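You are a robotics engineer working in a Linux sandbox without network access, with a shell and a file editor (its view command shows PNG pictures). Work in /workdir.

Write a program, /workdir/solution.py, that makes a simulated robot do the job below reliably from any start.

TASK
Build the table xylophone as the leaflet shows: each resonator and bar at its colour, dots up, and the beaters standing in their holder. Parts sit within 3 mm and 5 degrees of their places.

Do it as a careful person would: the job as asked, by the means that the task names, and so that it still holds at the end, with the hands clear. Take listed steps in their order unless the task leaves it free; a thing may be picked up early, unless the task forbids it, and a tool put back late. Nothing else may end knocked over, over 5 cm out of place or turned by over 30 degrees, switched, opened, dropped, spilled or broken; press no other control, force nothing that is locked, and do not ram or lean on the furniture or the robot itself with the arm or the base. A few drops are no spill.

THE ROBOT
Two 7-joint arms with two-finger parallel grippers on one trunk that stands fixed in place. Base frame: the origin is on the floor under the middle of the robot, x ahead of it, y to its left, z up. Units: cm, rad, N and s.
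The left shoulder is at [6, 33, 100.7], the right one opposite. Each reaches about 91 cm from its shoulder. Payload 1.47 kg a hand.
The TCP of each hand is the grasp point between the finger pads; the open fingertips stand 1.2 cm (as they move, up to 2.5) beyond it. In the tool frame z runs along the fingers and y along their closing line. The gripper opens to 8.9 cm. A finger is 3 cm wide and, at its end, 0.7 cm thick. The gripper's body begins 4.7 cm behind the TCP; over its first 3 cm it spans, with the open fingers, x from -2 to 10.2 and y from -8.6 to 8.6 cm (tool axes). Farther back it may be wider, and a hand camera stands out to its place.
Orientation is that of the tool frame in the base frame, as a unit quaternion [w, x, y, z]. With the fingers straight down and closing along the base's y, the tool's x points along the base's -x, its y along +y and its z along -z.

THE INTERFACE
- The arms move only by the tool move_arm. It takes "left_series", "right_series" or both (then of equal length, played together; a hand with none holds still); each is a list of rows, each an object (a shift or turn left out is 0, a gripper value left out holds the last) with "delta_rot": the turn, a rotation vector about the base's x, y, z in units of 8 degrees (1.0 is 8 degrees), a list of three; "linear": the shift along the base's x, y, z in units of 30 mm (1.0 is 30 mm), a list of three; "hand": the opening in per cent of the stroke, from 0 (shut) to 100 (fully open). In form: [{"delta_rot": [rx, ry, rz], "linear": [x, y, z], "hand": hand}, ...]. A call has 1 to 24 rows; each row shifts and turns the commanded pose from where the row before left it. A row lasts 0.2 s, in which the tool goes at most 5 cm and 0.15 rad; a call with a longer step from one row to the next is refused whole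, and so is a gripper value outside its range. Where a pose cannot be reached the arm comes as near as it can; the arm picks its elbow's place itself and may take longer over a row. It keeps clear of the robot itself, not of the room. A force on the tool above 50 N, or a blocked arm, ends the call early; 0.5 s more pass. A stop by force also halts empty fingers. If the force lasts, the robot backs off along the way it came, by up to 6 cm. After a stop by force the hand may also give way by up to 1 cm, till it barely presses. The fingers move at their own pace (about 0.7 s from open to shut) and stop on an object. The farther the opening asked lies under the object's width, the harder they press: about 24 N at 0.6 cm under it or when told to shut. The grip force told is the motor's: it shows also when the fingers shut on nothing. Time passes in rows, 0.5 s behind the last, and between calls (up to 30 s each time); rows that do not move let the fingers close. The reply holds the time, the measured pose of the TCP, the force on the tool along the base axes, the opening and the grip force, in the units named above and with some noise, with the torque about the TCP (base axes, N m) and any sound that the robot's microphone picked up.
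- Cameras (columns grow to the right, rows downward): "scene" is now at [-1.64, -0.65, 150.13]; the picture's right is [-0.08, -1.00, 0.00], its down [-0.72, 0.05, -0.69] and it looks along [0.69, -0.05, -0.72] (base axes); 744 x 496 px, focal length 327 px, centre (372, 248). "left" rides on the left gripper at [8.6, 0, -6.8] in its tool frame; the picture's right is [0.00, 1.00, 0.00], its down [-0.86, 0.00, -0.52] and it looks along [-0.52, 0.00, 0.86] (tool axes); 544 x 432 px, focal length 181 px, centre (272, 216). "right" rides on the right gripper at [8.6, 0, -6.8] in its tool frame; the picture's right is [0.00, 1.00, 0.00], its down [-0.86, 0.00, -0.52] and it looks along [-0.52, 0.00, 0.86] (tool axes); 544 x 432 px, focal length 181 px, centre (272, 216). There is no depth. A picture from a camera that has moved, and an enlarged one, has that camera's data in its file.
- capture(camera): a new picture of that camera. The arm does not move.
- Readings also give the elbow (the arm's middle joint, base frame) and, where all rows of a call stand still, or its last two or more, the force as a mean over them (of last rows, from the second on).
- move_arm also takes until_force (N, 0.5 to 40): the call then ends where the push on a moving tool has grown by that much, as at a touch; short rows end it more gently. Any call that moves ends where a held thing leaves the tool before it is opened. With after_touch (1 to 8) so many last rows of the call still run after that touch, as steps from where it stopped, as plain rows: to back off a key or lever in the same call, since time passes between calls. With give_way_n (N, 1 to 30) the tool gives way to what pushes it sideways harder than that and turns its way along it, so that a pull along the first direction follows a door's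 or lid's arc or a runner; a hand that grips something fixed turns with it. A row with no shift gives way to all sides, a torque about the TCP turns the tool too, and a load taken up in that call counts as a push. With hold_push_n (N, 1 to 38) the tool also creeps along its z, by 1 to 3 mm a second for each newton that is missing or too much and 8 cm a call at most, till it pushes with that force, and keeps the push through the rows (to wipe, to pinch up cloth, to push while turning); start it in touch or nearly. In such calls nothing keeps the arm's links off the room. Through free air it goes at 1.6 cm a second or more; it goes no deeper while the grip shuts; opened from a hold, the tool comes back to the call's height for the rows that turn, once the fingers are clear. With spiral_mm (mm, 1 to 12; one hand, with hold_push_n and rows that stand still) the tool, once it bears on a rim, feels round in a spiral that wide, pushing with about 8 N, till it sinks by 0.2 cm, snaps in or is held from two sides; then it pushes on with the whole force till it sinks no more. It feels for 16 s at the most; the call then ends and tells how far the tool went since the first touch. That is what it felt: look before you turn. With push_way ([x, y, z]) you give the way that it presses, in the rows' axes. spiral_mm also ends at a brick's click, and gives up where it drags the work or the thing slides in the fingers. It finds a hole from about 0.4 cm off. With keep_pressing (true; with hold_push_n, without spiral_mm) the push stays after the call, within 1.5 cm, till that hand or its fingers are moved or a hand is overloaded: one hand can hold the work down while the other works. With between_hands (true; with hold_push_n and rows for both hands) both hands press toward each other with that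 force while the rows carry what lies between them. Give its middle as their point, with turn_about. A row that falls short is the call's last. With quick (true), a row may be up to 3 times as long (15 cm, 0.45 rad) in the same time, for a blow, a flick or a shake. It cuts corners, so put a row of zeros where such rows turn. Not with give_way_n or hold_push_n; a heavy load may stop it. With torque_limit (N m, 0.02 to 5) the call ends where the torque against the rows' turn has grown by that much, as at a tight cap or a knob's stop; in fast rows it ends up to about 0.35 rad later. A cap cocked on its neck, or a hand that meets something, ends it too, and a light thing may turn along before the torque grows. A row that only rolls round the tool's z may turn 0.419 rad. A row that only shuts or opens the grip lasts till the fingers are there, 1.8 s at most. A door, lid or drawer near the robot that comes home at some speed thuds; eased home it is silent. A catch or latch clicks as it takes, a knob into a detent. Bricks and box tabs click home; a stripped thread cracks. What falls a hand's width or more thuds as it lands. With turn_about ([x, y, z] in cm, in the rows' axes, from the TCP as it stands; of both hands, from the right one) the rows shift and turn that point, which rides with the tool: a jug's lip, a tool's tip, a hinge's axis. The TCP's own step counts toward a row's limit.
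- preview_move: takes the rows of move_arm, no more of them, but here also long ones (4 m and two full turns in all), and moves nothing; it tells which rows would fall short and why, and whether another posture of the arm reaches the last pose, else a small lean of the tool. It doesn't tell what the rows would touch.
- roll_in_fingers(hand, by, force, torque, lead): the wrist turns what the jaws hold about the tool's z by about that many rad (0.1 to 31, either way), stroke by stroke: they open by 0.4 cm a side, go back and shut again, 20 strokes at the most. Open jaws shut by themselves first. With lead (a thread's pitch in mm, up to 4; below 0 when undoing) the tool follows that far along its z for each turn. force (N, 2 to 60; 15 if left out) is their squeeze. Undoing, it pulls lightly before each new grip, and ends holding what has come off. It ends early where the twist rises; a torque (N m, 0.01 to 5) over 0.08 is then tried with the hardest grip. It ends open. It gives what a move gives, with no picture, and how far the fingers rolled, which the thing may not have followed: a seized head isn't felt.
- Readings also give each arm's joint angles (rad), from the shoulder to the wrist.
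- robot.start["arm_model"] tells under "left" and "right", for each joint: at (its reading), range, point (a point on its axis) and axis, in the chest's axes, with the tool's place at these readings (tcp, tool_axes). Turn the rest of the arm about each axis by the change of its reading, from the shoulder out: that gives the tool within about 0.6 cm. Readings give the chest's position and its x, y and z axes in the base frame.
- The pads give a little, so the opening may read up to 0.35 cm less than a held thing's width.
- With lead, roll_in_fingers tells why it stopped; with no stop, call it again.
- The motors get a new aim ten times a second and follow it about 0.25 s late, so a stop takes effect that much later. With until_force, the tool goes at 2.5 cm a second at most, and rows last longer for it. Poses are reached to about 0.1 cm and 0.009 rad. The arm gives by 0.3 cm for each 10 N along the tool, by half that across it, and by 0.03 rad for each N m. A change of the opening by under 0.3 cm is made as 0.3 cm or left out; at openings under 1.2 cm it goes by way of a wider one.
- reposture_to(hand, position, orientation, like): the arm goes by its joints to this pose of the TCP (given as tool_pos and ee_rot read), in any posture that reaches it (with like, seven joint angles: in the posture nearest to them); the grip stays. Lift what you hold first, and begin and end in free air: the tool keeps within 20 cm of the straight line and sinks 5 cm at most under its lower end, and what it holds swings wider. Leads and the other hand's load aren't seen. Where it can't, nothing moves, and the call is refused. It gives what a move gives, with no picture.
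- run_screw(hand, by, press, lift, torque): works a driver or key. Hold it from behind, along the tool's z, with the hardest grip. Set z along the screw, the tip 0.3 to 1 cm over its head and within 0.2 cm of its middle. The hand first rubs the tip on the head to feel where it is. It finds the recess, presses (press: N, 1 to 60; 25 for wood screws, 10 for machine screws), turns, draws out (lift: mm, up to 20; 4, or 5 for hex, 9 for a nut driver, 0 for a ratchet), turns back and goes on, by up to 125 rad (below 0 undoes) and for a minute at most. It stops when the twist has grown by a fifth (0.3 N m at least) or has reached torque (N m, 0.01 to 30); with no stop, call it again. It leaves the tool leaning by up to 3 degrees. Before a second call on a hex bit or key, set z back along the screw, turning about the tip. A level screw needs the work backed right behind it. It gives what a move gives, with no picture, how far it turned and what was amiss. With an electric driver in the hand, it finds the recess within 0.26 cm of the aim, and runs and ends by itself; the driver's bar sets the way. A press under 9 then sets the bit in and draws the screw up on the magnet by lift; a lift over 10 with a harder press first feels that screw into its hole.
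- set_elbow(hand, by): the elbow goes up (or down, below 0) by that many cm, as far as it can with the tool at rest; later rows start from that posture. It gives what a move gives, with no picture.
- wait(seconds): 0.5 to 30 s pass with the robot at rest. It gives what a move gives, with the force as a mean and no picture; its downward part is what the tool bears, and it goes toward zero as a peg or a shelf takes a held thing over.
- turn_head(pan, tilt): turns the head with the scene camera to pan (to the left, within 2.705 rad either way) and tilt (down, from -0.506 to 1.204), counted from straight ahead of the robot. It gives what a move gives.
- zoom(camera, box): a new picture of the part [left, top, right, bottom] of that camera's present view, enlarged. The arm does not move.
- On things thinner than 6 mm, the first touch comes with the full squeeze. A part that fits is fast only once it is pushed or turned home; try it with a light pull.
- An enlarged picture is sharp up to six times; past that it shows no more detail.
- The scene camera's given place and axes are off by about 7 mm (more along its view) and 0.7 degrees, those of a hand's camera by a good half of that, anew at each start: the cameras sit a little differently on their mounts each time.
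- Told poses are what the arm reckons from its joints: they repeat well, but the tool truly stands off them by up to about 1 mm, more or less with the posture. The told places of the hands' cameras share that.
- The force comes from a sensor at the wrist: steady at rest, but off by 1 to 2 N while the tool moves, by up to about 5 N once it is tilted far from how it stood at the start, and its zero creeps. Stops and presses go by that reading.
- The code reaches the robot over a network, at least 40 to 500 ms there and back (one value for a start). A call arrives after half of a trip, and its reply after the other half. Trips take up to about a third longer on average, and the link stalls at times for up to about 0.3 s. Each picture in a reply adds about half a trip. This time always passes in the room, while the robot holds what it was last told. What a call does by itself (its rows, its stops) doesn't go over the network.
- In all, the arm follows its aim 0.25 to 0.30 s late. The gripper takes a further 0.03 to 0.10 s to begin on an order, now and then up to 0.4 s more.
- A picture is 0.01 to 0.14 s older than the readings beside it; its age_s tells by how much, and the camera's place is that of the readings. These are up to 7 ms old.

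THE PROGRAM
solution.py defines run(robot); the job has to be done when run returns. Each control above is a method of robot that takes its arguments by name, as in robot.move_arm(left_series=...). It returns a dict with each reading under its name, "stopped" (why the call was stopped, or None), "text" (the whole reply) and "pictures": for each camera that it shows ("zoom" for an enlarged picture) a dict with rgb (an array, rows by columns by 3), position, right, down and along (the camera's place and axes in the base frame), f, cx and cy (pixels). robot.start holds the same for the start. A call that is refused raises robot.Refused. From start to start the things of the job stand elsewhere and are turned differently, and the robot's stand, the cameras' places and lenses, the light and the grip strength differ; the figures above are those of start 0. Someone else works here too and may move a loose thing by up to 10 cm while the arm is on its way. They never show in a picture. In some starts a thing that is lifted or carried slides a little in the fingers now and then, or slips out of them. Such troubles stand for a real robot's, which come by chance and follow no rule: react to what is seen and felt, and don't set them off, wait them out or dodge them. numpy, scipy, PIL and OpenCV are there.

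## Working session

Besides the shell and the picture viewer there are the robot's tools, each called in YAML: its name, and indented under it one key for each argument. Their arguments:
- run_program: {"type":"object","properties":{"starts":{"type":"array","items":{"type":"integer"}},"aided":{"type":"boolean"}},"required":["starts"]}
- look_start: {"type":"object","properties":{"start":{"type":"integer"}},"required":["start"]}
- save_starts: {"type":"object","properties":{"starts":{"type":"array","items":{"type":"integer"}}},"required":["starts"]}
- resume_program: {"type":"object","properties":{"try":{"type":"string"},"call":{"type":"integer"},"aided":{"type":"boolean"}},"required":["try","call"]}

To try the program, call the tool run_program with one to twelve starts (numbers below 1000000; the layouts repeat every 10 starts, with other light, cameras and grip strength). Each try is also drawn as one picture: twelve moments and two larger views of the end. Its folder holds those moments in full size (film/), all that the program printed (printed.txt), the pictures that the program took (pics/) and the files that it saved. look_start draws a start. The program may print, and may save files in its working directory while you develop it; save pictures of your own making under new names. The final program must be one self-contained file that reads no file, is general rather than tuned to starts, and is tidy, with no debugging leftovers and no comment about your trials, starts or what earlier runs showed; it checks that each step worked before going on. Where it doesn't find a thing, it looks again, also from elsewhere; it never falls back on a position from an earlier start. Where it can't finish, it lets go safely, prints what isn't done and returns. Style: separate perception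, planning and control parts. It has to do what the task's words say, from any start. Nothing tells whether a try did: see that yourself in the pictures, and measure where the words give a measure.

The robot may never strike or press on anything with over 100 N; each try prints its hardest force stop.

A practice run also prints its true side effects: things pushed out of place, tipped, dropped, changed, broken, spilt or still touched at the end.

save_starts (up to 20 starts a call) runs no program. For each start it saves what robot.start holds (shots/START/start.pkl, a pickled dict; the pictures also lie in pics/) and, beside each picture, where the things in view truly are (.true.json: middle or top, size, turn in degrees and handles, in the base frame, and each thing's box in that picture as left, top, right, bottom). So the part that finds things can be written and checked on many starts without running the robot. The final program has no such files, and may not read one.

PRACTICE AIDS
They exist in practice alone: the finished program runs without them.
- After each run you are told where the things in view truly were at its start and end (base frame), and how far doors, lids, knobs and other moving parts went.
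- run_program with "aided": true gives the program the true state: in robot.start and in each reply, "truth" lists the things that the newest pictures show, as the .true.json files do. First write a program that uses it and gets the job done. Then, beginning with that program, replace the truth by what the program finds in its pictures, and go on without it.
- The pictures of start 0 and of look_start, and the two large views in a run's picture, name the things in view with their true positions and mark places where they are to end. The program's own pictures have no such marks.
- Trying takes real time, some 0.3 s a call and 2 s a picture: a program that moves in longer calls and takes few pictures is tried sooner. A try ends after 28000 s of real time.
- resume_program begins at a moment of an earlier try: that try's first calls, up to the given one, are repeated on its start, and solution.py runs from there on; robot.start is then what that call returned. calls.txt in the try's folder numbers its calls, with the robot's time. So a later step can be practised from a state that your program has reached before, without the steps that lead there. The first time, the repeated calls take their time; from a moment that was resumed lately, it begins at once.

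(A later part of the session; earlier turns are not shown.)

```bash
cd /workdir/dev; cat src/p1_geometry* src/p2_things*
```

```text
"""Builds the table xylophone: resonators, pin rails, bars, then the beaters.

Units are cm, degrees (rad for joints) and N. A pose is a 4x4 matrix.
Parts of this file: geometry, models of the things, perception, planning, control, the job.
"""
from collections import namedtuple
from contextlib import suppress
from functools import lru_cache
from itertools import permutations, product

import cv2
import numpy as np
from scipy.optimize import least_squares
from scipy.spatial.transform import Rotation

# ======================================================================================
# Geometry
# ======================================================================================

X, Y, Z = np.eye(3)
inv = np.linalg.inv
norm = np.linalg.norm


def shift(x=0.0, y=0.0, z=0.0):
    pose = np.eye(4)
    pose[:3, 3] = x, y, z
    return pose


def turn(axis, degrees=1.0):
    """The turn about an axis through the origin; the axis' length multiplies the angle."""
    pose = np.eye(4)
    pose[:3, :3] = cv2.Rodrigues(np.radians(degrees) * np.asarray(axis, float))[0]
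    return pose


def unit(vectors):
    return vectors / np.maximum(norm(vectors, axis=-1, keepdims=True), 1e-9)


def heading(vector):
    return np.degrees(np.arctan2(vector[1], vector[0]))


def raised(pose, by):
    return shift(z=by) @ pose


def levelled(pose):
    return shift(*pose[:3, 3]) @ turn(Z, heading(pose[:3, 0]))


def moved(pose, points):
    return points @ pose[:3, :3].T + pose[:3, 3]


def nudged(pose, step):
    """The pose shifted by step[:3] and turned on the spot by the rotation vector step[3:]."""
    result = turn(step[3:]) @ pose
    result[:3, 3] = pose[:3, 3] + step[:3]
    return result


def turned_about(pose, point):
    """The pose after half a turn about the upright through a point."""
    return shift(*point) @ turn(Z, 180) @ shift(*-point) @ pose


def step_between(start, end):
    """The step that nudges start into end."""
    rotation = Rotation.from_matrix(end[:3, :3] @ start[:3, :3].T)
    return np.r_[end[:3, 3] - start[:3, 3], rotation.as_rotvec(degrees=True)]


def gap_between(start, end):
    """Distance and angle between two poses."""
    step = step_between(start, end)
    return norm(step[:3]), norm(step[3:])


def poses_along(waypoints, length, angle):
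    """Poses from the first waypoint to the last, at most a length and an angle apart."""
    poses = [waypoints[0]]
    for start, end in zip(waypoints, waypoints[1:]):
        step = step_between(start, end)
        count = int(np.ceil(max(norm(step[:3]) / length, norm(step[3:]) / angle, 1e-3)))
        poses += [nudged(start, step * (i + 1) / count) for i in range(count)]
    return poses


Solid = namedtuple("Solid", "pose half round")


def box(xs, ys, zs):
    limits = np.array([xs, ys, zs], float)
    return Solid(shift(*limits.mean(axis=1)), np.ptp(limits, axis=1) / 2, False)


def cylinder(radius, zs, x=0.0, y=0.0):
    return box((x - radius, x + radius), (y - radius, y + radius), zs)._replace(round=True)


def posed(pose, solids, grow=0.0):
    return [Solid(pose @ solid.pose, solid.half + grow, solid.round) for solid in solids]


def skin(solid, spacing):
    """Points all over the surface of a solid."""
    counts = np.ceil(2 * solid.half / spacing).astype(int) + 1
    grid = np.array(list(product(*[np.linspace(-1, 1, count) for count in counts])))
    grid = grid[np.abs(grid).max(axis=1) == 1]
    if solid.round:
        grid[:, :2] = unit(grid[:, :2]) * np.abs(grid[:, :2]).max(axis=1, keepdims=True)
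    return moved(solid.pose, grid * solid.half)


class Solids:
    """Boxes and cylinders that answer for many points at once."""

    def __init__(self, solids):
        poses = np.array([solid.pose for solid in solids])
        self.centres, self.axes = poses[:, :3, 3], poses[:, :3, :3]
        self.halves = np.array([solid.half for solid in solids])
        self.round = np.array([solid.round for solid in solids])

    def _beyond(self, points, which):
        local = np.abs((points[None] - self.centres[which, None]) @ self.axes[which])
        is_round = self.round[which]
        local[is_round, :, 0] = np.hypot(local[is_round, :, 0], local[is_round, :, 1])
        local[is_round, :, 1] = -1e3
        beyond = local - self.halves[which, None]
        return norm(np.maximum(beyond, 0), axis=2) + np.minimum(beyond.max(axis=2), 0)

    def distance(self, points, limit):
        """Distance of each point from the nearest solid, at most limit; negative inside."""
        middle = (points.min(axis=0) + points.max(axis=0)) / 2
        radius = norm(points - middle, axis=1).max()
        near = np.flatnonzero(self._beyond(middle[None], slice(None))[:, 0] < radius + limit)
        return self._beyond(points, near).min(axis=0, initial=limit)

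    def hide(self, eye, points):
        """Which points a solid hides from the eye."""
        origin = (eye - self.centres[:, None]) @ self.axes
        ray = (points - eye) @ self.axes + 1e-9
        half = self.halves[:, None]
        middle, width = -origin / ray, np.abs(half / ray)
        square = (ray[..., :2] ** 2).sum(axis=2)
        nearest = -(origin[..., :2] * ray[..., :2]).sum(axis=2) / square
        chord = nearest ** 2 - ((origin[..., :2] ** 2).sum(axis=2) - half[..., 0] ** 2) / square
        middle[self.round, :, :2] = nearest[self.round, :, None]
        width[self.round, :, :2] = (np.sign(chord) * np.sqrt(np.abs(chord)))[self.round, :, None]
        enter, leave = (middle - width).max(axis=2), (middle + width).min(axis=2)
        return ((enter < leave) & (enter < 1) & (leave > 0)).any(axis=0)


# ======================================================================================
# Models of the things
# ======================================================================================

COLOURS = ("red", "orange", "yellow", "green", "teal", "blue", "purple", "pink")

# Hue and its tolerance, then the ranges of saturation and of brightness (the table's is 1).
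PAINTS = {
    "red": (3, 9, 0.62, 1.0, 0.2, 9.0),
    "orange": (25, 6, 0.7, 1.0, 0.3, 9.0),
    "yellow": (50, 6.5, 0.52, 1.0, 0.3, 9.0),
    "green": (122, 22, 0.35, 1.0, 0.2, 9.0),
    "teal": (180, 16, 0.4, 1.0, 0.2, 9.0),
    "blue": (219, 14, 0.42, 1.0, 0.2, 9.0),
    "purple": (267, 18, 0.35, 1.0, 0.14, 9.0),
    "pink": (343, 20, 0.2, 0.54, 0.28, 9.0),
    "wood": (38, 7, 0.28, 0.62, 0.55, 9.0),
    "rosewood": (22, 8, 0.3, 0.65, 0.2, 1.1),
    "felt": (0, 9, 0.45, 0.8, 0.25, 1.3),
    "grey": (0, 180, 0.0, 0.18, 0.35, 9.0),
    "dark": (0, 180, 0.0, 1.0, 0.0, 0.35),
}
PAINT_NAMES = list(PAINTS)

# A point of an outline; inward leads from it to the middle of the painted patch.
EDGE = np.dtype([("point", float, 3), ("along", float, 3), ("inward", float, 3), ("paint", int)])
# Points that show a paint (or, unless present, anything else) where their normals face the eye.
# doubt is high for shiny metal, which may mirror any colour, and for dark wood in the shade.
Patch = namedtuple("Patch", "points normals paint present doubt", defaults=[0.03])


def edges(points, along, inward, paint):
    result = np.empty(len(points), EDGE)
    result["point"], result["along"], result["inward"] = points, along, inward
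    result["paint"] = PAINT_NAMES.index(paint)
    return result


def moved_edges(pose, outline):
    result = outline.copy()
    result["point"] = moved(pose, outline["point"])
    for field in ("along", "inward"):
        result[field] = outline[field] @ pose[:3, :3].T
    return result


def spokes(count):
    angles = (np.arange(count) + 0.5) * 2 * np.pi / count
    return np.c_[np.cos(angles), np.sin(angles), np.zeros(count)]


def lattice(xs, ys, zs):
    return np.array(list(product(*map(np.atleast_1d, (xs, ys, zs)))), float)


def line_edges(start, end, inward, paint, spacing=0.5):
    count = max(int(norm(end - start) / spacing), 3)
    shares = np.linspace(0, 1, count + 2)[1:-1, None]
    return edges(start + shares * (end - start), unit(end - start), inward, paint)


def ring_edges(eye, centre, radius, paint, count=16, outside=False):
    """A circle on a face that looks up, with the paint inside or outside it; none at a grazing view."""
    out = spokes(count if unit(eye - centre)[2] > 0.3 else 0)
    return edges(centre + radius * out, np.cross(Z, out), (radius if outside else -radius) * out, paint)


def silhouette(eye, solid, paint, spacing=0.5):
    """The outline of a solid as the eye sees it."""
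    eye, half, found = moved(inv(solid.pose), eye), solid.half, []
    if solid.round:
        radius, out = half[0], spokes(int(12 * half[0] / spacing))
        for side in (-1, 1):
            rim = out[(out @ eye > radius) != (side * eye[2] > half[2])]
            points = radius * rim + side * half[2] * Z
            found.append(edges(points, np.cross(Z, rim), -points, paint))
            if norm(eye[:2]) > 1.05 * radius:
                angle = np.arctan2(eye[1], eye[0]) + side * np.arccos(radius / norm(eye[:2]))
                flank = radius * np.array([np.cos(angle), np.sin(angle), 0])
                found.append(line_edges(flank - half * Z, flank + half * Z, -flank, paint, spacing))
    else:
        for axis, first, second in product(range(3), (-1, 1), (-1, 1)):
            signs = np.roll([0, first, second], axis)
            if (signs * eye > half).sum() == 1:
                reach = half * (signs == 0)
                found.append(line_edges(signs * half - reach, signs * half + reach, -signs * half, paint, spacing))
    return moved_edges(solid.pose, np.concatenate(found or [np.empty(0, EDGE)]))


def ball_edges(eye, radius, paint):
    towards, sine = unit(eye), radius / norm(eye)
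    across = unit(np.cross(towards, np.eye(3)[np.abs(towards).argmin()]))
    out = spokes(32) @ np.array([across, np.cross(towards, across), towards])
    points = radius * (sine * towards + np.sqrt(1 - sine ** 2) * out)
    return edges(points, np.cross(towards, out), -points, paint)


def yawed(rest, yaws):
    return [turn(Z, yaw) @ rest for yaw in yaws]


class Thing:
    """A rigid thing whose pose is kept relative to its holder: None, the frame or an arm.

    Each kind gives its solids, its outline, the patches that tell it from other things, key
    points with their paints (the last for when it isn't upright), and its rests: how it can
    lie on a table at height zero, the usual way first. A part also gives:
    lays           the rests, turned in various ways, in which it may be put down on its way
    halfway        those in which it is put down first when it is overturned
    twists         the turns about its z that leave it as it was
    mating_points  where it first meets its seat
    entry          how far above its seat it begins to engage
    hold           how far it must have engaged to be let go
    drop           from how high above its seat it may be let go
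    plays          the ways in which it can lean in its seat
    held_doubt     how far off it may be in the fingers, and seated_doubt in its seat
    seated_gap     how far from its seat it may be seen and still count as seated
    least_cover    which share of its outline must show against the table, and least_support in its seat
    """

    seated_doubt, seated_gap, hold = (0.3, 0.3, 0.05, 0.2, 0.2, 2.0), 0.28, 0.8
    least_cover, least_support, plays = 0.2, 0.42, [np.eye(4)]

    def __init__(self, name, kind=None):
        self.name, self.kind, self.holder, self.local = name, kind or name, None, None

    @property
    def pose(self):
        return self.local if self.holder is None else self.holder.pose @ self.local

    @property
    def middle(self):
        return self.solids[0].pose[:3, 3]

    def put(self, pose, holder=None):
        """Notes where it is; a pose of None means that it is lost."""
        self.holder = holder
        self.local = pose if holder is None else inv(holder.pose) @ pose

    def forget(self):
        self.holder = self.local = None

    def leaning(self, table_height):
        """Whether it lies in none of its rests, but on or against something."""
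        return not any(abs(self.pose[2, 3] - table_height - rest[2, 3]) < 0.35
                       and abs(np.arccos(np.clip(self.pose[2, 2], -1, 1)) - np.arccos(rest[2, 2])) < 0.05
                       for rest in self.rests)

    def upset(self):
        """Whether it doesn't lie the usual way."""
        return abs(self.pose[2, 2] - self.rests[0][2, 2]) > 0.1

    def overturned(self):
        """Whether the hand can't turn far enough to right it in one go."""
        return self.pose[2, 2] < -0.5

    def catches(self):
        """The ways in which it can hang above its seat, with one mating point engaged and another not."""
        return [shift(0, 0, lift) @ shift(*low) @ turn(np.cross(high - low, Z) / norm(high - low) ** 2,
                                                       np.degrees(self.entry - lift)) @ shift(*-low)
                for low, high in permutations(self.mating_points(), 2) for lift in (0, self.entry / 3)]

    def named_pose(self, pose):
        """Of the poses that can't be told apart in a picture, the one to take it for."""
        return pose

    def like(self, pose, model):
        """Of all the poses that look the same as pose, the one nearest to the model."""
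        relative = inv(pose) @ model
        angle = np.degrees(np.arctan2(relative[1, 0] - relative[0, 1], relative[0, 0] + relative[1, 1]))
        period = 360 / len(self.twists)
        return pose @ turn(Z, angle if period < 90 else period * round(angle / period))


class Frame(Thing):
    """Origin: top of the deck, amid the row of holes; x points away, y towards the red end."""

    HEIGHT, SPACING, DOT_X = 9.44, 4.2, 2.5
    POSTS = ((5.66, 17.39), (3.84, -17.39))
    HOLDER_HOLE, HOLDER_DEPTH = np.array([3.6, -21.1, -3.0]), 5.0

    def __init__(self):
        super().__init__("frame")
        self.deck = box((-7.38, 7.38), (-19.0, 19.0), (-0.62, 0))
        self.solids = [self.deck, box((-7.3, 7.3), (-18.6, 18.6), (-8.3, -0.62)),
                       box((-7.8, 7.8), (-23.0, 19.4), (-self.HEIGHT, -8.3)),
                       box((-6.0, 6.0), (-22.6, -19.6), (-8.3, self.HOLDER_HOLE[2]))]
        self.solids += [cylinder(0.3, (0, 1.28), side * x, y) for x, y in self.POSTS for side in (-1, 1)]
        self.patches = [Patch(lattice((-self.DOT_X, self.DOT_X), self.slot(k), 0), Z, colour, True)
                        for k, colour in enumerate(COLOURS)]
        self.patches.append(Patch(lattice((-6.8, 6.8), np.linspace(-18, 18, 7), 0), Z, "wood", True))
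        self.keys = [(np.array([self.DOT_X, self.slot(4), 0]), COLOURS[4])]
        self.rests, self.twists = [shift(z=self.HEIGHT)], (0,)
        self.leaflet_space = posed(shift(12.5) @ turn(Y, 12), [box((0, 25), (-30, 30), (0, 32))])

    @classmethod
    def slot(cls, index):
        return (3.5 - index) * cls.SPACING

    def outline(self, eye):
        found = [silhouette(eye, self.deck, "wood", 1.0)]
        for side in (-1, 1):
            found.append(ring_edges(eye, self.HOLDER_HOLE * (side, 1, 1), 0.5, "dark", 40))
            found += [ring_edges(eye, np.array([side * self.DOT_X, self.slot(k), 0]), 0.5, colour)
                      for k, colour in enumerate(COLOURS)]
        return np.concatenate(found)


class Resonator(Thing):
    """Origin: middle of the collar's top; z points up."""

    LENGTHS = (8.2, 7.3, 6.5, 6.1, 5.4, 4.8, 4.3, 4.0)
    RADIUS, TUBE, MOUTH, COLLAR = 1.74, 1.4, 1.26, 1.4
    held_doubt = (0.3, 0.1, 0.06, 0.3, 0.5, 0.3)

    def __init__(self, index):
        super().__init__(f"{COLOURS[index]} resonator")
        self.index, self.colour, self.length = index, COLOURS[index], self.LENGTHS[index]
        self.solids = [cylinder(self.RADIUS, (-self.COLLAR, -0.06)), cylinder(self.TUBE, (-self.length, -self.COLLAR))]
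        out = spokes(16)
        self.patches = [Patch(1.5 * out, Z, self.colour, True), Patch(0.8 * out, Z, self.colour, False),
                        Patch(self.RADIUS * out - 0.3 * Z, out, self.colour, True),
                        Patch(self.RADIUS * out - 1.1 * Z, out, self.colour, True),
                        Patch(2.4 * out + 0.8 * Z, None, self.colour, False),
                        Patch(self.TUBE * out - (self.length - 0.5) * Z, out, "grey", True, 0.3),
                        Patch(0.8 * out - self.length * Z, -Z, "grey", True)]
        self.keys = [(np.array([1.6, 0, -0.3]), self.colour)]
        slope = np.degrees(np.arctan2(self.RADIUS - self.TUBE, self.length - self.COLLAR))
        self.rests = [shift(z=self.length), shift(z=self.RADIUS + 0.08) @ turn(Y, slope - 90), turn(X, 180)]
        self.lays = self.rests[:1] + yawed(self.rests[1], range(-80, 81, 40))
        self.halfway = yawed(self.rests[1], range(0, 360, 30))
        self.twists, self.entry = range(0, 360, 10), self.length - self.COLLAR
        self.drop = min(self.entry - 0.8, 2.6)

    def mating_points(self):
        return np.array([-self.length * Z])

    def outline(self, eye):
        """The collar's underside isn't painted, so the collar is outlined as if seen from no lower."""
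        level = np.maximum(eye, (-np.inf, -np.inf, 0.01 - self.COLLAR))
        return np.concatenate([silhouette(level, self.solids[0], self.colour, 0.3),
                               silhouette(eye, self.solids[1], "grey"),
                               ring_edges(eye, np.zeros(3), self.MOUTH, self.colour, 32, outside=True)])


class Rail(Thing):
    """Origin: middle of the underside; y runs along it."""

    HALF_LENGTH, HALF_WIDTH, WOOD, FELT, TOP = 18.4, 0.8, 1.7, 1.85, 4.08
    HOLE_Y, PIN_SPACING, PIN = 17.415, 4.206, 0.2
    held_doubt = (0.3, 0.1, 0.2, 0.2, 1.0, 1.0)

    def __init__(self, number):
        super().__init__(f"pin rail {number + 1}", "pin rail")
        self.solids = [box((-self.HALF_WIDTH, self.HALF_WIDTH), (-self.HALF_LENGTH, self.HALF_LENGTH), (0, self.WOOD)),
                       box((-0.74, 0.74), (-16.6, 16.6), (self.WOOD, self.FELT))]
        self.solids += [cylinder(self.PIN, (self.FELT, self.TOP), y=(k - 3.5) * self.PIN_SPACING) for k in range(8)]
        ys = np.arange(-3, 4) * self.PIN_SPACING
        self.patches = [Patch(lattice(0, np.r_[ys, -16, 16], self.FELT), Z, "felt", True),
                        Patch(lattice((-0.55, 0.55), (-17.9, -17.1, 17.1, 17.9), self.WOOD), Z, "wood", True),
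                        Patch(lattice(0, (-19.2, 19.2), self.WOOD), Z, "felt", False)]
        self.patches += [Patch(lattice(side * self.HALF_WIDTH, ys * 1.4, 0.8), side * X, "wood", True)
                         for side in (-1, 1)]
        self.patches.append(Patch(lattice(0, ys * 1.3, 0), -Z, "wood", True))
        self.keys = [(self.FELT * Z, "felt"), (self.WOOD / 2 * Z, "wood")]
        self.rests = [np.eye(4), shift(z=self.HALF_WIDTH) @ turn(Y, -90)]
        self.lays = yawed(self.rests[0], (-15, 0, 15))
        self.halfway = [shift(z=0.3) @ turn(Y, tilt) @ lay for tilt in (-22, 22) for lay in self.lays]
        self.twists, self.entry, self.drop = (0, 180), 1.3, 0.15

    def overturned(self):
        return self.pose[2, 2] < 0.5

    def mating_points(self):
        return lattice(0, (-self.HOLE_Y, self.HOLE_Y), 0)

    def outline(self, eye):
        wood = silhouette(eye, self.solids[0], "wood")
        beside_felt = (wood["point"][:, 2] > self.WOOD - 0.01) & (np.abs(wood["point"][:, 1]) < 16.7)
        found = [wood[~beside_felt], silhouette(eye, self.solids[1], "felt")]
        found += [silhouette(eye, pin, "grey", 0.4) for pin in self.solids[2:]]
        found += [ring_edges(eye, np.array([0, y, self.WOOD]), 0.37, "wood", outside=True)
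                  for y in (-self.HOLE_Y, self.HOLE_Y)]
        return np.concatenate(found)


class Bar(Thing):
    """Origin: middle of the dot; x runs along it, away from the player."""

    HALF_WIDTH, THICKNESS, DOT = 1.6, 1.4, 1.17
    held_doubt, hold, least_cover, least_support = (0.3, 0.1, 0.2, 0.3, 1.5, 0.3), 1.35, 0.58, 0.58

    def __init__(self, index):
        super().__init__(f"{COLOURS[index]} bar")
        self.index, self.colour = index, COLOURS[index]
        half = self.half_length = 10.0 - 0.4 * index
        self.hole_x = 0.552 * half
        self.solids = [box((-half, half), (-self.HALF_WIDTH, self.HALF_WIDTH), (-self.THICKNESS, 0))]
        ends = box((half - 2, half + 1), (-self.HALF_WIDTH - 1, self.HALF_WIDTH + 1), (-self.THICKNESS - 1, -0.2))
        self.keep_out = [ends] + posed(turn(Z, 180), [ends])
        xs = np.array([-half + 0.5, -0.72 * half, -2.2, 2.2, 0.72 * half, half - 0.5])
        self.patches = [Patch(0.92 * spokes(12), Z, self.colour, True),
                        Patch(lattice(xs, (-1.1, 1.1), 0), Z, "rosewood", True),
                        Patch(lattice(xs, (-1.1, 1.1), -self.THICKNESS), -Z, "rosewood", True)]
        self.patches += [Patch(0.5 * spokes(6) + (x, 0, -self.THICKNESS), -Z, "rosewood", True) for x in (-1.2, 0, 1.2)]
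        self.patches += [Patch(lattice(xs, side * self.HALF_WIDTH, -0.7), side * Y, "rosewood", True, 0.4)
                         for side in (-1, 1)]
        self.keys = [(0.92 * Y, self.colour), (np.array([2.5, 0, -self.THICKNESS / 2]), "rosewood")]
        self.rests = [shift(z=self.THICKNESS), turn(X, 180),
                      shift(z=self.HALF_WIDTH) @ turn(X, 90), shift(z=half) @ turn(Y, 90)]
        self.lays, self.halfway = yawed(self.rests[0], range(-45, 46, 15)), yawed(self.rests[3], range(0, 360, 30))
        self.twists, self.entry, self.drop = (0,), Rail.TOP - Rail.FELT, 0.45

    def overturned(self):
        return self.pose[2, 2] < 0.5 and abs(self.pose[2, 0]) < 0.7

    def named_pose(self, pose):
        """Its x is taken to point away, so that the letter reads right; on end, to point down."""
        return pose @ turn(Z, 180) if pose[0, 0] - 2 * round(pose[2, 0]) < 0 else pose

    def mating_points(self):
        return lattice((-self.hole_x, self.hole_x), 0, -self.THICKNESS)

    def outline(self, eye):
        found = [silhouette(eye, self.solids[0], "rosewood", 0.3),
                 ring_edges(eye, np.zeros(3), self.DOT, self.colour, 40)]
        for face, side in product((np.eye(4), shift(z=-self.THICKNESS) @ turn(X, 180)), (-1, 1)):
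            found.append(moved_edges(face, ring_edges(moved(face, eye), side * self.hole_x * X, 0.33, "dark")))
        return np.concatenate(found)


class Beater(Thing):
    """Origin: middle of the ball; the stick runs down -z."""

    BALL, STICK, LENGTH = 1.1, 0.4, 19.05
    held_doubt = (0.1, 0.1, 0.12, 0.4, 1.0, 0.1)
    seated_doubt, seated_gap, hold = (0.3, 0.3, 0.3, 0.5, 0.5, 1.0), 1.2, 2.5

    def __init__(self, number):
        super().__init__(f"beater {number + 1}", "beater")
        self.solids = [cylinder(self.STICK, (-self.LENGTH, -self.BALL)), cylinder(0.9, (-0.9, 0.9))]
        self.patches = [Patch(0.5 * np.r_[np.eye(3), -np.eye(3)], None, "blue", True),
                        Patch(lattice(0, 0, np.linspace(-18.3, -2.5, 16)), None, "wood", True),
                        Patch(lattice(0, (-1.1, 1.1), np.linspace(-18.3, -2.5, 8)), None, "wood", False)]
        self.keys = [(np.zeros(3), "blue")]
        slope = np.degrees(np.arcsin((self.BALL - self.STICK) / self.LENGTH))
        self.rests = [shift(z=self.BALL) @ turn(Y, slope - 90)]
        self.lays = self.halfway = yawed(self.rests[0], range(-80, 81, 20))
        self.twists, self.entry, self.drop = np.arange(0, 360, 7.5), Frame.HOLDER_DEPTH, 1.5
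        pivot = shift(z=self.entry / 2 - self.LENGTH)
        self.plays = [np.eye(4)] + [pivot @ turn(axis, 2.2) @ inv(pivot) for axis in spokes(6)]

    def mating_points(self):
        return np.array([-self.LENGTH * Z])

    def outline(self, eye):
        return np.concatenate([silhouette(eye, self.solids[0], "wood", 0.3), ball_edges(eye, self.BALL, "blue")])


def finger_tip(width):
    """How far the fingertips stand beyond the TCP at an opening."""
    return np.sqrt(5.5 ** 2 - (width / 2 - 0.9) ** 2) - 3.0


def link(start, end, depth, thickness):
    """A bar of the finger linkage between two points (y, z) of the tool frame."""
    start, end = np.r_[0, start], np.r_[0, end]
    pose = shift(*(start + end) / 2) @ turn(X, np.degrees(np.arctan2(*(end - start)[:0:-1])))
    return Solid(pose, np.array([depth, norm(end - start) + thickness, thickness]) / 2, False)


@lru_cache(maxsize=None)
def gripper(width):
    """The solids of the fingers and of the rest of the hand at an opening, in the tool frame."""
    tip, half = finger_tip(width), width / 2
    elbow = np.array([half + 4.2 - 0.9 * (width / 8.9) ** 4, tip - 7.5])
    finger = [box((-1.5, 1.5), (half, half + 0.7), (tip - 5.0, tip)),
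              box((-1.0, 1.0), (half + 0.7, half + 1.2), (tip - 4.0, tip - 0.9))]
    linkage = [link((half + 0.9, tip - 4.6), elbow + (-0.1, 0.3), 2.8, 1.7), link(elbow, (4.5, -10.5), 2.0, 1.2),
               link((half + 0.9, tip - 4.8), (1.6, -7.5), 2.8, 1.2)]
    body = [box((-3.0, 3.0), (-5.1, 5.1), (-8.0, -4.7)), box((-3.75, 3.75), (-5.1, 5.1), (-15.0, -8.0)),
            box((-5.6, -3.2), (-2.0, 2.0), (-12.0, -8.4)), cylinder(4.5, (-26.0, -15.0)),
            box((3.7, 10.8), (-1.4, 1.4), (-12.0, -7.0))]
    mirror = turn(Z, 180)
    return finger + posed(mirror, finger), linkage + posed(mirror, linkage) + body


def finger_outline(width):
    """The edges of the finger pads that the hand's own camera sees, in the tool frame."""
    tip, inner, outer = finger_tip(width) - 0.11, width / 2 + 0.03, width / 2 + 0.79
    lines = [((-1.48, inner, tip - 3.0), (-1.48, inner, tip - 0.2), (1, 1, 0)),
             ((-1.3, inner, tip), (1.3, inner, tip), (0, 1, -1)),
             ((1.48, inner + 0.1, tip), (1.48, outer - 0.15, tip), (-1, 0, -1)),
             ((1.48, outer, tip - 0.1), (1.48, outer, tip - 0.8), (-1, -1, 0))]
    return np.concatenate([line_edges(*np.array(line) * (1, side, 1), "dark", 0.15)
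                           for line in lines for side in (-1, 1)])


class World:
    """All that is known about the table: its height and where each thing is."""

    def __init__(self):
        self.table_height, self.frame = None, Frame()
        self.resonators, self.bars = [Resonator(k) for k in range(8)], [Bar(k) for k in range(8)]
        self.rails, self.beaters = [Rail(0), Rail(1)], [Beater(0), Beater(1)]
        self.parts = self.resonators + self.rails + self.bars + self.beaters
        self.seated = {}

    def loose(self):
        return [part for part in self.parts if part.local is not None and part.holder is None]

    def stand_frame(self, pose):
        self.frame.put(levelled(pose))
        self.table_height = pose[2, 3] - Frame.HEIGHT

    def note_seated(self, part, pose):
        self.seated[part] = self.side_for(part)
        part.put(pose, self.frame)

    def lost(self):
        return [part for part in self.parts if part.local is None]

    def solids(self, but=(), grow=0.0):
        things = [thing for thing in [self.frame] + self.parts if thing.local is not None and thing not in but]
        return [solid for thing in things for solid in posed(thing.pose, thing.solids, grow)]

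    def obstacles(self, but=(), ahead=False):
        """What the hands keep clear of; or, looking ahead, what they will once all bars are on.

        Seated bars count as centred on their pins, since they give way that far.
        """
        table = box((45, 115), (-150, 150), (self.table_height - 4, self.table_height))
        bars = [bar for bar in self.bars if ahead or bar in self.seated]
        solids = self.solids([*but, *bars]) + posed(self.frame.pose, self.frame.leaflet_space) + [table]
        return Solids(solids + [solid for bar in bars for solid in posed(self.seat(bar), bar.solids + bar.keep_out)])

    def side_for(self, part):
        """The seat that a rail or beater takes: 1 for the far one, which comes first, else -1."""
        if part in self.seated:
            return self.seated[part]
        return -1 if any(type(other) is type(part) and side > 0 for other, side in self.seated.items()) else 1

    def seat(self, part):
        """The pose in which a part belongs on the frame."""
        frame, side = self.frame, self.side_for(part)
        if isinstance(part, Resonator):
            local = shift(0, frame.slot(part.index), part.COLLAR)
        elif isinstance(part, Rail):
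            (x_red, y_red), (x_pink, y_pink) = frame.POSTS
            splay = np.degrees(np.arctan2(x_red - x_pink, y_red - y_pink))
            local = shift(side * (x_red + x_pink) / 2) @ turn(Z, -side * splay)
        elif isinstance(part, Bar):
            pin = np.array([0, (3.5 - part.index) * Rail.PIN_SPACING, Rail.FELT])
            pins = [moved(rail.local, pin * (1, np.sign(rail.local[1, 1]), 1)) for rail in self.rails]
            near, far = sorted(pins, key=lambda point: point[0])
            local = shift(*(near + far)[:2] / 2, Rail.FELT + part.THICKNESS) @ turn(Z, heading(far - near))
        else:
            local = shift(*frame.HOLDER_HOLE * (side, 1, 1) + (part.LENGTH - frame.HOLDER_DEPTH) * Z)
        return frame.pose @ local
```

```bash
cd /workdir/dev; cat src/p5_control* src/p6_job*
```

```text
# ======================================================================================
# Control
# ======================================================================================

ROW_CM, ROW_DEGREES, MOST_ROWS = 3.0, 8.0, 24
BRISK, CAREFUL, CREEPING = (3.5, 7.0), (1.5, 4.0), (0.2, 1.0)
PARK_JOINTS = (-0.13, -0.87, -0.6, 2.62, 0.05, 0.65, -0.73)


class Setback(Exception):
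    """A step didn't work out, and has to be planned and tried anew."""


class Link:
    """Calls the robot and keeps its newest readings."""

    def __init__(self, robot):
        self.robot, self.readings = robot, dict(robot.start)

    def call(self, control, **arguments):
        try:
            reply = getattr(self.robot, control)(**arguments)
        except self.robot.Refused as refusal:
            raise Setback(f"{control} was refused: {refusal}") from None
        self.readings.update(reply)
        return reply


class Arm:
    """Moves one hand. Rows count from the commanded pose, which is kept as aim."""

    def __init__(self, link, hand):
        self.link, self.hand, self.side = link, hand, 1 if hand == "left" else -1
        self.aim, self.parked = self.pose, False

    def _reading(self, name):
        return self.link.readings[f"{self.hand}_{name}"]

    @property
    def pose(self):
        pose = shift(*self._reading("tool_pos"))
        pose[:3, :3] = Rotation.from_quat(np.roll(self._reading("ee_rot"), -1)).as_matrix()
        return pose

    @property
    def width(self):
        return self._reading("width")

    def _play(self, rows, **options):
        self.parked = False
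        return self.link.call("move_arm", **{f"{self.hand}_series": rows}, **options)["stopped"]

    def follow(self, waypoints, pace=BRISK, opening=None, **options):
        """Goes through the waypoints, resting at each; tells whether it got to the last."""
        poses = [self.aim]
        for waypoint in waypoints:
            if gap_between(poses[-1], waypoint) > (1e-3, 1e-3):
                poses += poses_along([poses[-1], waypoint], *pace)[1:] + [waypoint]
        steps = [step_between(start, end) for start, end in zip(poses, poses[1:])] or [np.zeros(6)]
        rows = [{"linear": list(step[:3] / ROW_CM), "delta_rot": list(step[3:] / ROW_DEGREES)} for step in steps]
        if opening is not None:
            rows[0]["hand"] = min(100 * opening / STROKE, 100)
        for first in range(0, len(rows), MOST_ROWS):
            stopped = self._play(rows[first:first + MOST_ROWS], **options)
            self.aim = poses[min(first + MOST_ROWS, len(poses) - 1)]
            distance, angle = gap_between(self.pose, self.aim)
            if stopped or distance > 0.6 or angle > 2.5:
                self.aim = self.pose
                return False
        return True

    def go(self, waypoints, pace=BRISK, opening=None):
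        if not self.follow(waypoints, pace, opening):
            raise Setback(f"the {self.hand} arm didn't get through: {self.link.readings['stopped'] or 'out of reach'}")

    def align(self, target, points, tolerance):
        """Goes to the target so that the given points (tool frame) end within a tolerance sideways."""
        self.go([target], CAREFUL)
        for _ in range(5):
            errors = (moved(target, points) - moved(self.pose, points))[:, :2]
            if norm(errors, axis=1).max() < tolerance:
                return
            step = np.r_[errors.mean(axis=0), 0, 0, 0, 0]
            if norm(errors - step[:2], axis=1).max() > tolerance / 2:
                step[5] = step_between(self.pose, target)[5]
            self.go([nudged(self.aim, step)], CAREFUL)

    def lower(self, depth, force=5.0, pace=CREEPING):
        """Goes down by a depth or till it touches; gives the part of the depth that is left."""
        goal = above(self.pose, -depth)[2, 3]
        self.follow([above(self.aim, -depth)], pace, until_force=force)
        return self.pose[2, 3] - goal

    def wipe(self, offset, force):
        """Moves along the table while it presses down, and lifts off."""
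        self.follow([shift(*offset) @ self.aim], (0.4, 1.0), hold_push_n=force, push_way=[0, 0, -1])
        self.follow([above(self.aim, 2.0)], CAREFUL)
        self.aim = self.pose

    def grip(self, opening):
        self._play([{"hand": float(np.clip(100 * opening / STROKE, 0, 100))}])

    def _swing(self, pose, **options):
        orientation = np.roll(Rotation.from_matrix(pose[:3, :3]).as_quat(), 1)
        self.link.call("reposture_to", hand=self.hand, position=pose[:3, 3].tolist(),
                       orientation=orientation.tolist(), **options)
        self.aim, self.parked = self.pose, False

    def reposture(self, pose, joints):
        """Goes to a pose in the posture of these joints, by a detour where the direct way is refused."""
        halfway = nudged(self.pose, step_between(self.pose, pose) / 2)
        for detour in ([], [halfway], [pose], [raised(halfway, 8)]):
            with suppress(Setback):
                for stop in detour:
                    self._swing(stop)
                self._swing(pose, like=list(map(float, joints)))
                if gap_between(self.pose, pose)[0] < 2:
                    return
        raise Setback(f"the {self.hand} arm can't change its posture")

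    def park(self):
        """From a ready pose to one beside the table, out of the scene camera's sight."""
        self.reposture(shift(38, 56 * self.side, 108) @ pointing(0, 45), PARK_JOINTS)
        self.parked = True


class Cameras:
    """Takes pictures and makes views of them, with what is known of each camera's faults."""

    def __init__(self, link, arms, world):
        self.link, self.arms, self.world = link, arms, world
        self.mounts, self.tints = dict.fromkeys(("scene", *HANDS), np.eye(4)), {}

    def _view(self, camera, picture):
        blockers = []
        if camera in self.arms:
            fingers, rest = gripper(round(self.arms[camera].width, 1))
            blockers = posed(self.arms[camera].pose, fingers + rest[:-1], 0.05)
        view = View(picture, self.mounts[camera], blockers)
        tint = view.balance(self.world.table_height or USUAL_TABLE_HEIGHT, self.tints.get(camera))
        self.tints.setdefault(camera, tint)
        return view

    def look(self, camera):
        return self._view(camera, self.link.call("capture", camera=camera)["pictures"][camera])

    def close_up(self, camera, whole, point, magnify=3.0):
        """An enlarged view about a point of the camera's whole view."""
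        size = whole.size / magnify
        corner = np.clip(whole.project(np.array(point, float))[0] - size / 2, 0, whole.size - size)
        reply = self.link.call("zoom", camera=camera, box=np.r_[corner, corner + size].tolist())
        return self._view(camera, reply["pictures"]["zoom"])

    def scene(self, points, pan=0.0, tilt=0.8):
        """Enlarged views of the scene camera, one about each point."""
        self.link.call("turn_head", pan=pan, tilt=tilt)
        whole = self.look("scene")
        return [self.close_up("scene", whole, point) for point in points]


# ======================================================================================
# The job
# ======================================================================================

TABLE_POINTS = [(68, y, USUAL_TABLE_HEIGHT + 2) for y in (0, 38, -38)]
HEAD_POSES = ((0.0, 0.8), (0.35, 0.65), (-0.35, 0.9))
MOST_MISSES, MOST_SETBACKS = 12, 11


class Stuck(Exception):
    """The job can't be finished."""


class Builder:
    def __init__(self, robot):
        self.link, self.world = Link(robot), World()
        self.arms = {hand: Arm(self.link, hand) for hand in HANDS}
        self.cameras = Cameras(self.link, self.arms, self.world)
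        chest = np.array(robot.start["chest position"])
        self.chains = {hand: Chain(robot.start["arm_model"][hand], chest) for hand in HANDS}
        self.area = self.gripped = None

    # ---- Getting about

    def withdraw(self, arm):
        pose, height = arm.pose, self.world.table_height
        if not arm.parked and height and gap_between(pose, ready_above(pose, height))[0] > 3:
            if not arm.follow(way_out(self.world, pose, arm.width)):
                arm.follow([ready_above(arm.pose, height)], CAREFUL)

    def park(self, *hands):
        for arm in map(self.arms.get, hands):
            if not arm.parked:
                self.withdraw(arm)
                arm.park()

    def set_out(self, hand, pose, joints):
        """Clears the other hand away and takes this one to a ready pose, in the given posture."""
        self.park(*[other for other in HANDS if other != hand])
        self.withdraw(self.arms[hand])
        self.arms[hand].reposture(pose, joints)
        return self.arms[hand]

    def visit(self, hand, poses):
        """Views of the open hand's camera from each of the poses."""
        waypoints = [ready_above(poses[0], self.world.table_height)] + poses
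        joints = self.chains[hand].posture_for(waypoints, self.world.obstacles())
        if joints is None:
            raise Setback(f"the {hand} arm can't get to its viewpoints")
        arm = self.set_out(hand, waypoints[0], joints)
        for pose in poses:
            arm.go([pose], opening=STROKE)
            yield self.cameras.look(hand)

    # ---- Finding things

    def sight_frame(self, view, doubt=STANDING):
        pose = follow_frame(self.world, view, doubt)
        if pose is None:
            raise Setback("the frame isn't where it was")
        self.world.frame.put(pose)

    def find_frame(self):
        """Looks for the bare frame, which also gives the table's height."""
        world = self.world
        for pan, tilt in HEAD_POSES:
            views = self.cameras.scene(TABLE_POINTS[:1], pan, tilt)
            pose = search(world, world.frame, views, USUAL_TABLE_HEIGHT + np.arange(-9, 10, 1.5), UNCALIBRATED)
            if pose is not None:
                return world.stand_frame(pose)
        raise Setback("the frame isn't to be seen")

    def calibrate_hand(self, hand):
        """Finds how the hand's camera sits on its mount, and where the frame is as it sees it."""
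        world, frame, arm, sightings = self.world, self.world.frame, self.arms[hand], []
        for view in self.visit(hand, viewpoints(frame.pose, arm.side)):
            self.sight_frame(view, UNCALIBRATED)
            sightings.append((frame_marks(world, view, frame.pose), None))
            sightings.append((finger_marks(view, arm.pose, arm.width), arm.pose))
        self.cameras.mounts[hand], pose = calibrate(sightings, levelled(frame.pose), (2, 2, 2, 0.03, 0.03, 2))
        world.stand_frame(pose)

    def calibrate_scene(self):
        world, known = self.world, self.world.frame.pose
        view, = self.cameras.scene([known[:3, 3]])
        self.sight_frame(view, UNCALIBRATED)
        marks = frame_marks(world, view, world.frame.pose)
        self.cameras.mounts["scene"], _ = calibrate([(marks, None)], known, [1e-3] * 6)
        world.stand_frame(known)

    def get_bearings(self):
        """Finds the frame and calibrates all cameras on it."""
        self.park(*HANDS)
        self.find_frame()
        for hand in HANDS:
            self.calibrate_hand(hand)
        self.park(*HANDS)
        self.calibrate_scene()

    def look_for_lost(self, views):
        """Parts that lie the usual way claim their places first, since upset ones are harder to tell apart."""
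        world, upset = self.world, []
        for part in world.lost():
            part.put(search(world, part, views, [world.table_height]))
            if part in world.loose() and part.upset():
                upset.append(part)
                part.forget()
        for part in upset:
            part.put(search(world, part, views, [world.table_height]))

    def check_seat(self, part, view):
        """Notes a part that the view shows in its seat or caught above it, else as lost; tells whether it is seated."""
        world = self.world
        self.sight_frame(view)
        if (pose := seated_pose(world, part, view)) is not None:
            world.note_seated(part, pose)
        else:
            part.put(caught_pose(world, part, view))
        return part in world.seated

    def visit_seat(self, part):
        hand, pose = seat_viewpoint(self.world, part)
        view, = self.visit(hand, [pose])
        self.check_seat(part, view)
        return view

    def survey(self, due=()):
        """Checks where the loose parts are and looks for the lost ones; those that are due may be in their seats."""
        world = self.world
        self.park(*HANDS)
        views = self.cameras.scene(TABLE_POINTS)
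        with suppress(Setback):
            self.sight_frame(views[0])
        for part in world.loose():
            part.put(confirm(world, part, views))
        strays = world.lost()
        self.look_for_lost(views)
        for pan, tilt in HEAD_POSES[1:]:
            if world.lost():
                self.look_for_lost(self.cameras.scene(TABLE_POINTS, pan, tilt))
        self.examine_finds(strays, thorough=bool(due), doubted=due)
        strays = world.lost()
        self.search_by_hand(due, views)
        self.examine_finds(strays, thorough=True)

    def search_by_hand(self, due, scene_views):
        """Looks for due parts that are lost: in their seats, behind things, and leaning on things."""
        world = self.world
        views = [self.visit_seat(part) for part in due if part in world.lost()]
        for arm in self.arms.values():
            if any(part in due for part in world.lost()):
                for view in self.visit(arm.hand, search_poses(world.table_height, arm.side)):
                    self.look_for_lost([view])
                    views.append(view)
        for part in due:
            if part in world.lost():
                part.put(search_leaning(world, part, scene_views, views))

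    def examine_finds(self, strays, thorough, doubted=()):
        """Examines the strays that have turned up; unless thorough, only those that don't lie the usual way.

        A doubted part that can't be examined counts as lost again.
        """
        for part in self.world.loose():
            if part in strays and (thorough or part.upset()):
                try:
                    self.examine(part)
                except Setback:
                    if part in doubted:
                        part.forget()

    def examine(self, part):
        """Looks from two sides at a part that has strayed, since one view can't tell how it lies."""
        world, middle = self.world, moved(part.pose, part.middle)
        hand, poses = stray_viewpoints(world, middle)
        views = [self.cameras.close_up(hand, view, middle, 2.5) for view in self.visit(hand, poses)]
        pose = search_closely(world, part, views)
        part.put(search_leaning(world, part, views) if pose is None else pose)

    def inspect(self, parts):
        """Looks over seated parts, and from close by at any that isn't plainly so; tells whether all are."""
        world = self.world
        self.park(*HANDS)
        view, = self.cameras.scene([world.frame.pose[:3, 3]])
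        self.sight_frame(view)
        for part in [part for part in parts if seated_pose(world, part, view) is None]:
            del world.seated[part]
            part.forget()
            self.visit_seat(part)
        return all(part in world.seated for part in parts)

    def watch(self, arm, part, neighbours):
        """Looks anew at a part that the hand is heading for; tells whether things are much as they were."""
        world, view = self.world, self.cameras.look(arm.hand)
        others = [other for other in world.loose() if other is not part and in_plain_view(world, other, view)]
        for thing in [part] + others * neighbours:
            pose = follow_loose(world, thing, view)
            if pose is not None:
                distance, angle = gap_between(thing.like(pose, thing.pose), thing.pose)
                thing.put(pose if distance < 1.0 and angle < 10 else None)
            elif thing is part:
                part.forget()
            if thing in world.lost():
                return False
        return True

    # ---- Moving a part

    def home_in(self, arm, plan, tolerances):
        """Comes to just above the part, with a new look for each tolerance; gives the tool's pose at the part."""
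        self.set_out(plan.hand, plan.approach[0], plan.joints)
        arm.go(plan.approach[1:], opening=plan.opening)
        for count, tolerance in enumerate(tolerances):
            if not self.watch(arm, plan.part, neighbours=not count):
                raise Setback("things aren't where they were")
            target = plan.part.like(plan.part.pose, plan.carry[0] @ inv(plan.grasp.pose)) @ plan.grasp.pose
            arm.align(above(target, 2.5), np.zeros((1, 3)), tolerance)
        return target

    def drag(self, arm, plan):
        """Draws a part to its spot with the shut fingers pressed on its top."""
        part, offset = plan.part, (plan.carry[-1] - plan.carry[0])[:3, 3]
        self.home_in(arm, plan, [0.3])
        if arm.lower(3.3, 3.0) < 0.15:
            raise Setback(f"the fingers didn't meet the {part.name}")
        arm.wipe(offset, 6.0)
        part.put(shift(*offset) @ part.pose)
        arm.go([above(arm.aim, 7.5)], CAREFUL)
        if not self.watch(arm, part, neighbours=True):
            raise Setback(f"the {part.name} didn't slide as planned")

    def take(self, arm, plan):
        part, grasp = plan.part, plan.grasp
        target = self.home_in(arm, plan, [0.3, min((plan.opening - grasp.width) / 5, 0.15)])
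        if isinstance(part, Beater):
            arm.lower(arm.pose[2, 3] - target[2, 3] - 0.4)
            arm.lower(0.9, 3.0, (0.1, 1.0))
            arm.go([above(arm.aim, 0.15)], CAREFUL)
        else:
            arm.lower(arm.pose[2, 3] - target[2, 3], pace=(0.4, 1.0))
        if arm.pose[2, 3] > target[2, 3] + 0.45:
            raise Setback(f"the fingers met something beside the {part.name}")
        arm.grip(grasp.width - 1.0)
        if not -0.45 < arm.width - grasp.width < 0.3:
            arm.grip(plan.opening)
            raise Setback(f"the fingers didn't get the {part.name}")
        held = inv(arm.pose) @ target @ inv(grasp.pose)
        centred = np.r_[0, (inv(grasp.pose) - held)[1, 3], 0, 0, 0, 0]
        self.gripped = nudged(held, centred)
        part.put(arm.pose @ self.gripped, arm)

    def holds(self, arm, plan):
        return arm.width > plan.grasp.width - 0.5

    def sight_held(self, arm, plan, *views):
        pose = follow_held(self.world, plan.part, views, arm.pose @ self.gripped) if self.holds(arm, plan) else None
        if pose is None:
            raise Setback(f"the {plan.part.name} isn't in the fingers as it was")
        plan.part.put(pose, arm)
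        distance, angle = gap_between(plan.part.local, self.gripped)
        if distance > 0.2 or angle > 2:
            self.gripped = plan.part.local

    def tool_for(self, part, goal):
        """The tool's pose that brings the held part to the goal."""
        return part.like(goal, part.pose) @ inv(part.local)

    def aim(self, arm, plan):
        """Looks at the held part and the frame from close by; gives the tool's pose that seats the part."""
        world, part = self.world, plan.part
        for _ in range(4):
            view = self.cameras.look(arm.hand)
            self.sight_held(arm, plan, view)
            self.sight_frame(view)
            seated = self.tool_for(part, world.seat(part))
            hover = raised(seated, part.entry + 0.45)
            station = lookout(world, part, hover, moved(inv(arm.pose), view.eye))
            if gap_between(arm.pose, station)[0] < (0.8 if station is hover else 1.6):
                break
            arm.go([station], CAREFUL)
        return self.aim_closely(arm, plan, view) if isinstance(part, Beater) else seated

    def aim_closely(self, arm, plan, view):
        """The same for a beater, from a close-up, with a lead: a stick that grazes the rim swings towards the hand."""
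        world, beater = self.world, plan.part
        tip, = moved(beater.pose, beater.mating_points())
        close_up = self.cameras.close_up(arm.hand, view, tip)
        self.sight_held(arm, plan, view, close_up)
        world.frame.put(follow_hole(world, beater, close_up))
        lead = 0.08 * unit((tip - view.eye) * (1, 1, 0))
        return shift(*lead) @ self.tool_for(beater, world.seat(beater))

    def insert(self, arm, plan):
        """Lowers the held part into its seat, as far as the hand has room to let go; gives the opening."""
        world, part, misses = self.world, plan.part, []
        while len(misses) < MOST_MISSES:
            seated = self.aim(arm, plan)
            hover, points = raised(seated, part.entry + 0.45), moved(part.local, part.mating_points())
            arm.align(shift(*next_offset(misses)) @ hover, points, 0.07)
            misses.append((moved(arm.pose, points) - moved(hover, points)).mean(axis=0))
            release = release_for(world.obstacles([part]), seated, plan.grasp, part.drop)
            height, opening, _ = release or (part.drop, plan.grasp.openings[-1], 0)
            left = arm.lower(arm.pose[2, 3] - seated[2, 3] - height)
            expected, view = part.pose, self.cameras.look(arm.hand)
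            self.sight_held(arm, plan, view)
            seat = part.like(world.seat(part), part.pose)
            errors = moved(part.pose, part.mating_points()) - moved(seat, part.mating_points())
            if max(left + height, errors[:, 2].max()) < max(height + 0.3, part.entry - part.hold):
                return opening
            if isinstance(part, Beater):
                rim = moved(seat, part.mating_points())[0, 2] + part.entry
                self.gripped = inv(arm.pose) @ by_touch(part, expected, view.eye, rim)
            rise = max(hover[2, 3] - arm.pose[2, 3] + 0.3, part.entry + 0.45 - errors[:, 2].min())
            arm.go([raised(arm.aim, rise)], CAREFUL)
        raise Setback(f"the {part.name} doesn't go in")

    def fit(self, arm, plan):
        world, part = self.world, plan.part
        arm.grip(self.insert(arm, plan))
        part.put(part.like(world.seat(part), part.pose))
        for rise in (5.0, 3.0):
            arm.go([raised(arm.aim, rise)], CAREFUL)
            if self.check_seat(part, self.cameras.look(arm.hand)):
                return
        raise Setback(f"the {part.name} isn't in its seat")

    def lay(self, arm, plan, spot):
        """Sets the held part down on a spot of the table that the hand is above, and lets go."""
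        part = plan.part
        with suppress(Setback):
            self.sight_held(arm, plan, self.cameras.look(arm.hand))
        arm.follow([above(self.tool_for(part, spot), 0.8)], CAREFUL)
        arm.lower(1.4, 3.0, (0.12, 1.0))
        part.put(part.like(spot, part.pose))
        arm.grip(plan.opening)
        arm.go([above(arm.aim, 4.0)], CAREFUL)
        self.watch(arm, part, neighbours=False)

    def put_back(self, arm, plan):
        """Takes a part that is still held back the way it came; failing that, sets it down on the spot."""
        *way, last = plan.carry[1:-1]
        rise = above(arm.aim, max(last[2, 3] - arm.pose[2, 3], 0))
        if self.holds(arm, plan) and arm.follow([rise, *way[::-1], above(plan.carry[0], 2.0)], CAREFUL):
            return self.lay(arm, plan, plan.carry[0] @ inv(plan.grasp.pose))
        if self.holds(arm, plan):
            arm.lower(arm.pose[2, 3] - self.world.table_height, 3.0)
            arm.grip(plan.opening)
        plan.part.forget()

    def carry_out(self, plan):
        arm, part = self.arms[plan.hand], plan.part
        if plan.dragged:
            return self.drag(arm, plan)
        try:
            self.take(arm, plan)
            arm.go([above(arm.aim, 2.0)], CAREFUL)
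            arm.go(plan.carry[1:-1] + [above(plan.carry[-1], 1.2 + (part.entry if plan.spot is None else 0))])
            if plan.spot is None:
                self.fit(arm, plan)
            else:
                self.lay(arm, plan, plan.spot)
        finally:
            if part.holder is arm:
                self.put_back(arm, plan)

    # ---- The steps of the leaflet

    def complete(self, step):
        """Seats all parts of a step, and looks over the table anew after each setback."""
        world, failed, unsure = self.world, [], False
        for _ in range(2 * len(step) + 2 * MOST_SETBACKS):
            plan = None
            try:
                if unsure or any(part in step for part in world.lost()):
                    self.survey(step)
                if all(part in world.seated for part in step):
                    return
                known = [part for part in world.loose() if part in step]
                plan = known and plan_next(world, self.chains, known, self.area, failed)
                if not plan and unsure:
                    break
                unsure = not plan
                if plan:
                    self.carry_out(plan)
                    failed = [other for other in failed if other.part is not plan.part]
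            except Setback as setback:
                print(f"Trying again: {setback}.")
                failed, unsure = failed + [plan] * bool(plan), True
        left_over = [part.name for part in step if part not in world.seated]
        raise Stuck("no way was found for the " + " and the ".join(left_over))

    def finish(self, *steps):
        """Completes the steps and looks them over, till all their parts are seen to be seated."""
        for _ in range(3):
            for step in steps:
                self.complete(step)
            try:
                if self.inspect([part for step in steps for part in step]):
                    return
            except Setback as setback:
                print(f"Trying again: {setback}.")

    def clear_overhang(self):
        """Moves the beaters that would be hard to get at once the bars are on."""
        world = self.world
        for beater in world.beaters:
            for _ in range(3):
                try:
                    if beater in world.loose() and (plan := plan_ahead(world, self.chains, beater, self.area)):
                        self.carry_out(plan)
                    break
                except Setback as setback:
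                    print(f"Trying again: {setback}.")
                    self.survey()

    def get_ready(self):
        for _ in range(3):
            try:
                self.get_bearings()
                self.survey()
                things = [self.world.frame] + self.world.loose()
                corners = [moved(thing.pose, skin(thing.solids[0], 9))[:, :2] for thing in things]
                self.area = cv2.convexHull(np.concatenate(corners).astype(np.float32))
                return
            except Setback as setback:
                print(f"Trying again: {setback}.")
        raise Stuck("the robot can't get its bearings")

    def build(self):
        world = self.world
        self.get_ready()
        for step in (world.resonators[:4], world.resonators[4:], world.rails):
            self.complete(step)
        self.clear_overhang()
        self.finish(world.bars[:4], world.bars[4:])
        self.finish(world.bars, world.beaters)


def run(robot):
    builder = Builder(robot)
    try:
        builder.build()
    except (Stuck, Setback) as reason:
        print(f"Stopped: {reason}.")
    with suppress(Setback):
        builder.park(*HANDS)
    missing = [part.name for part in builder.world.parts if part not in builder.world.seated]
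    print("Not in place: " + ", ".join(missing) if missing else "The xylophone is built.")
```

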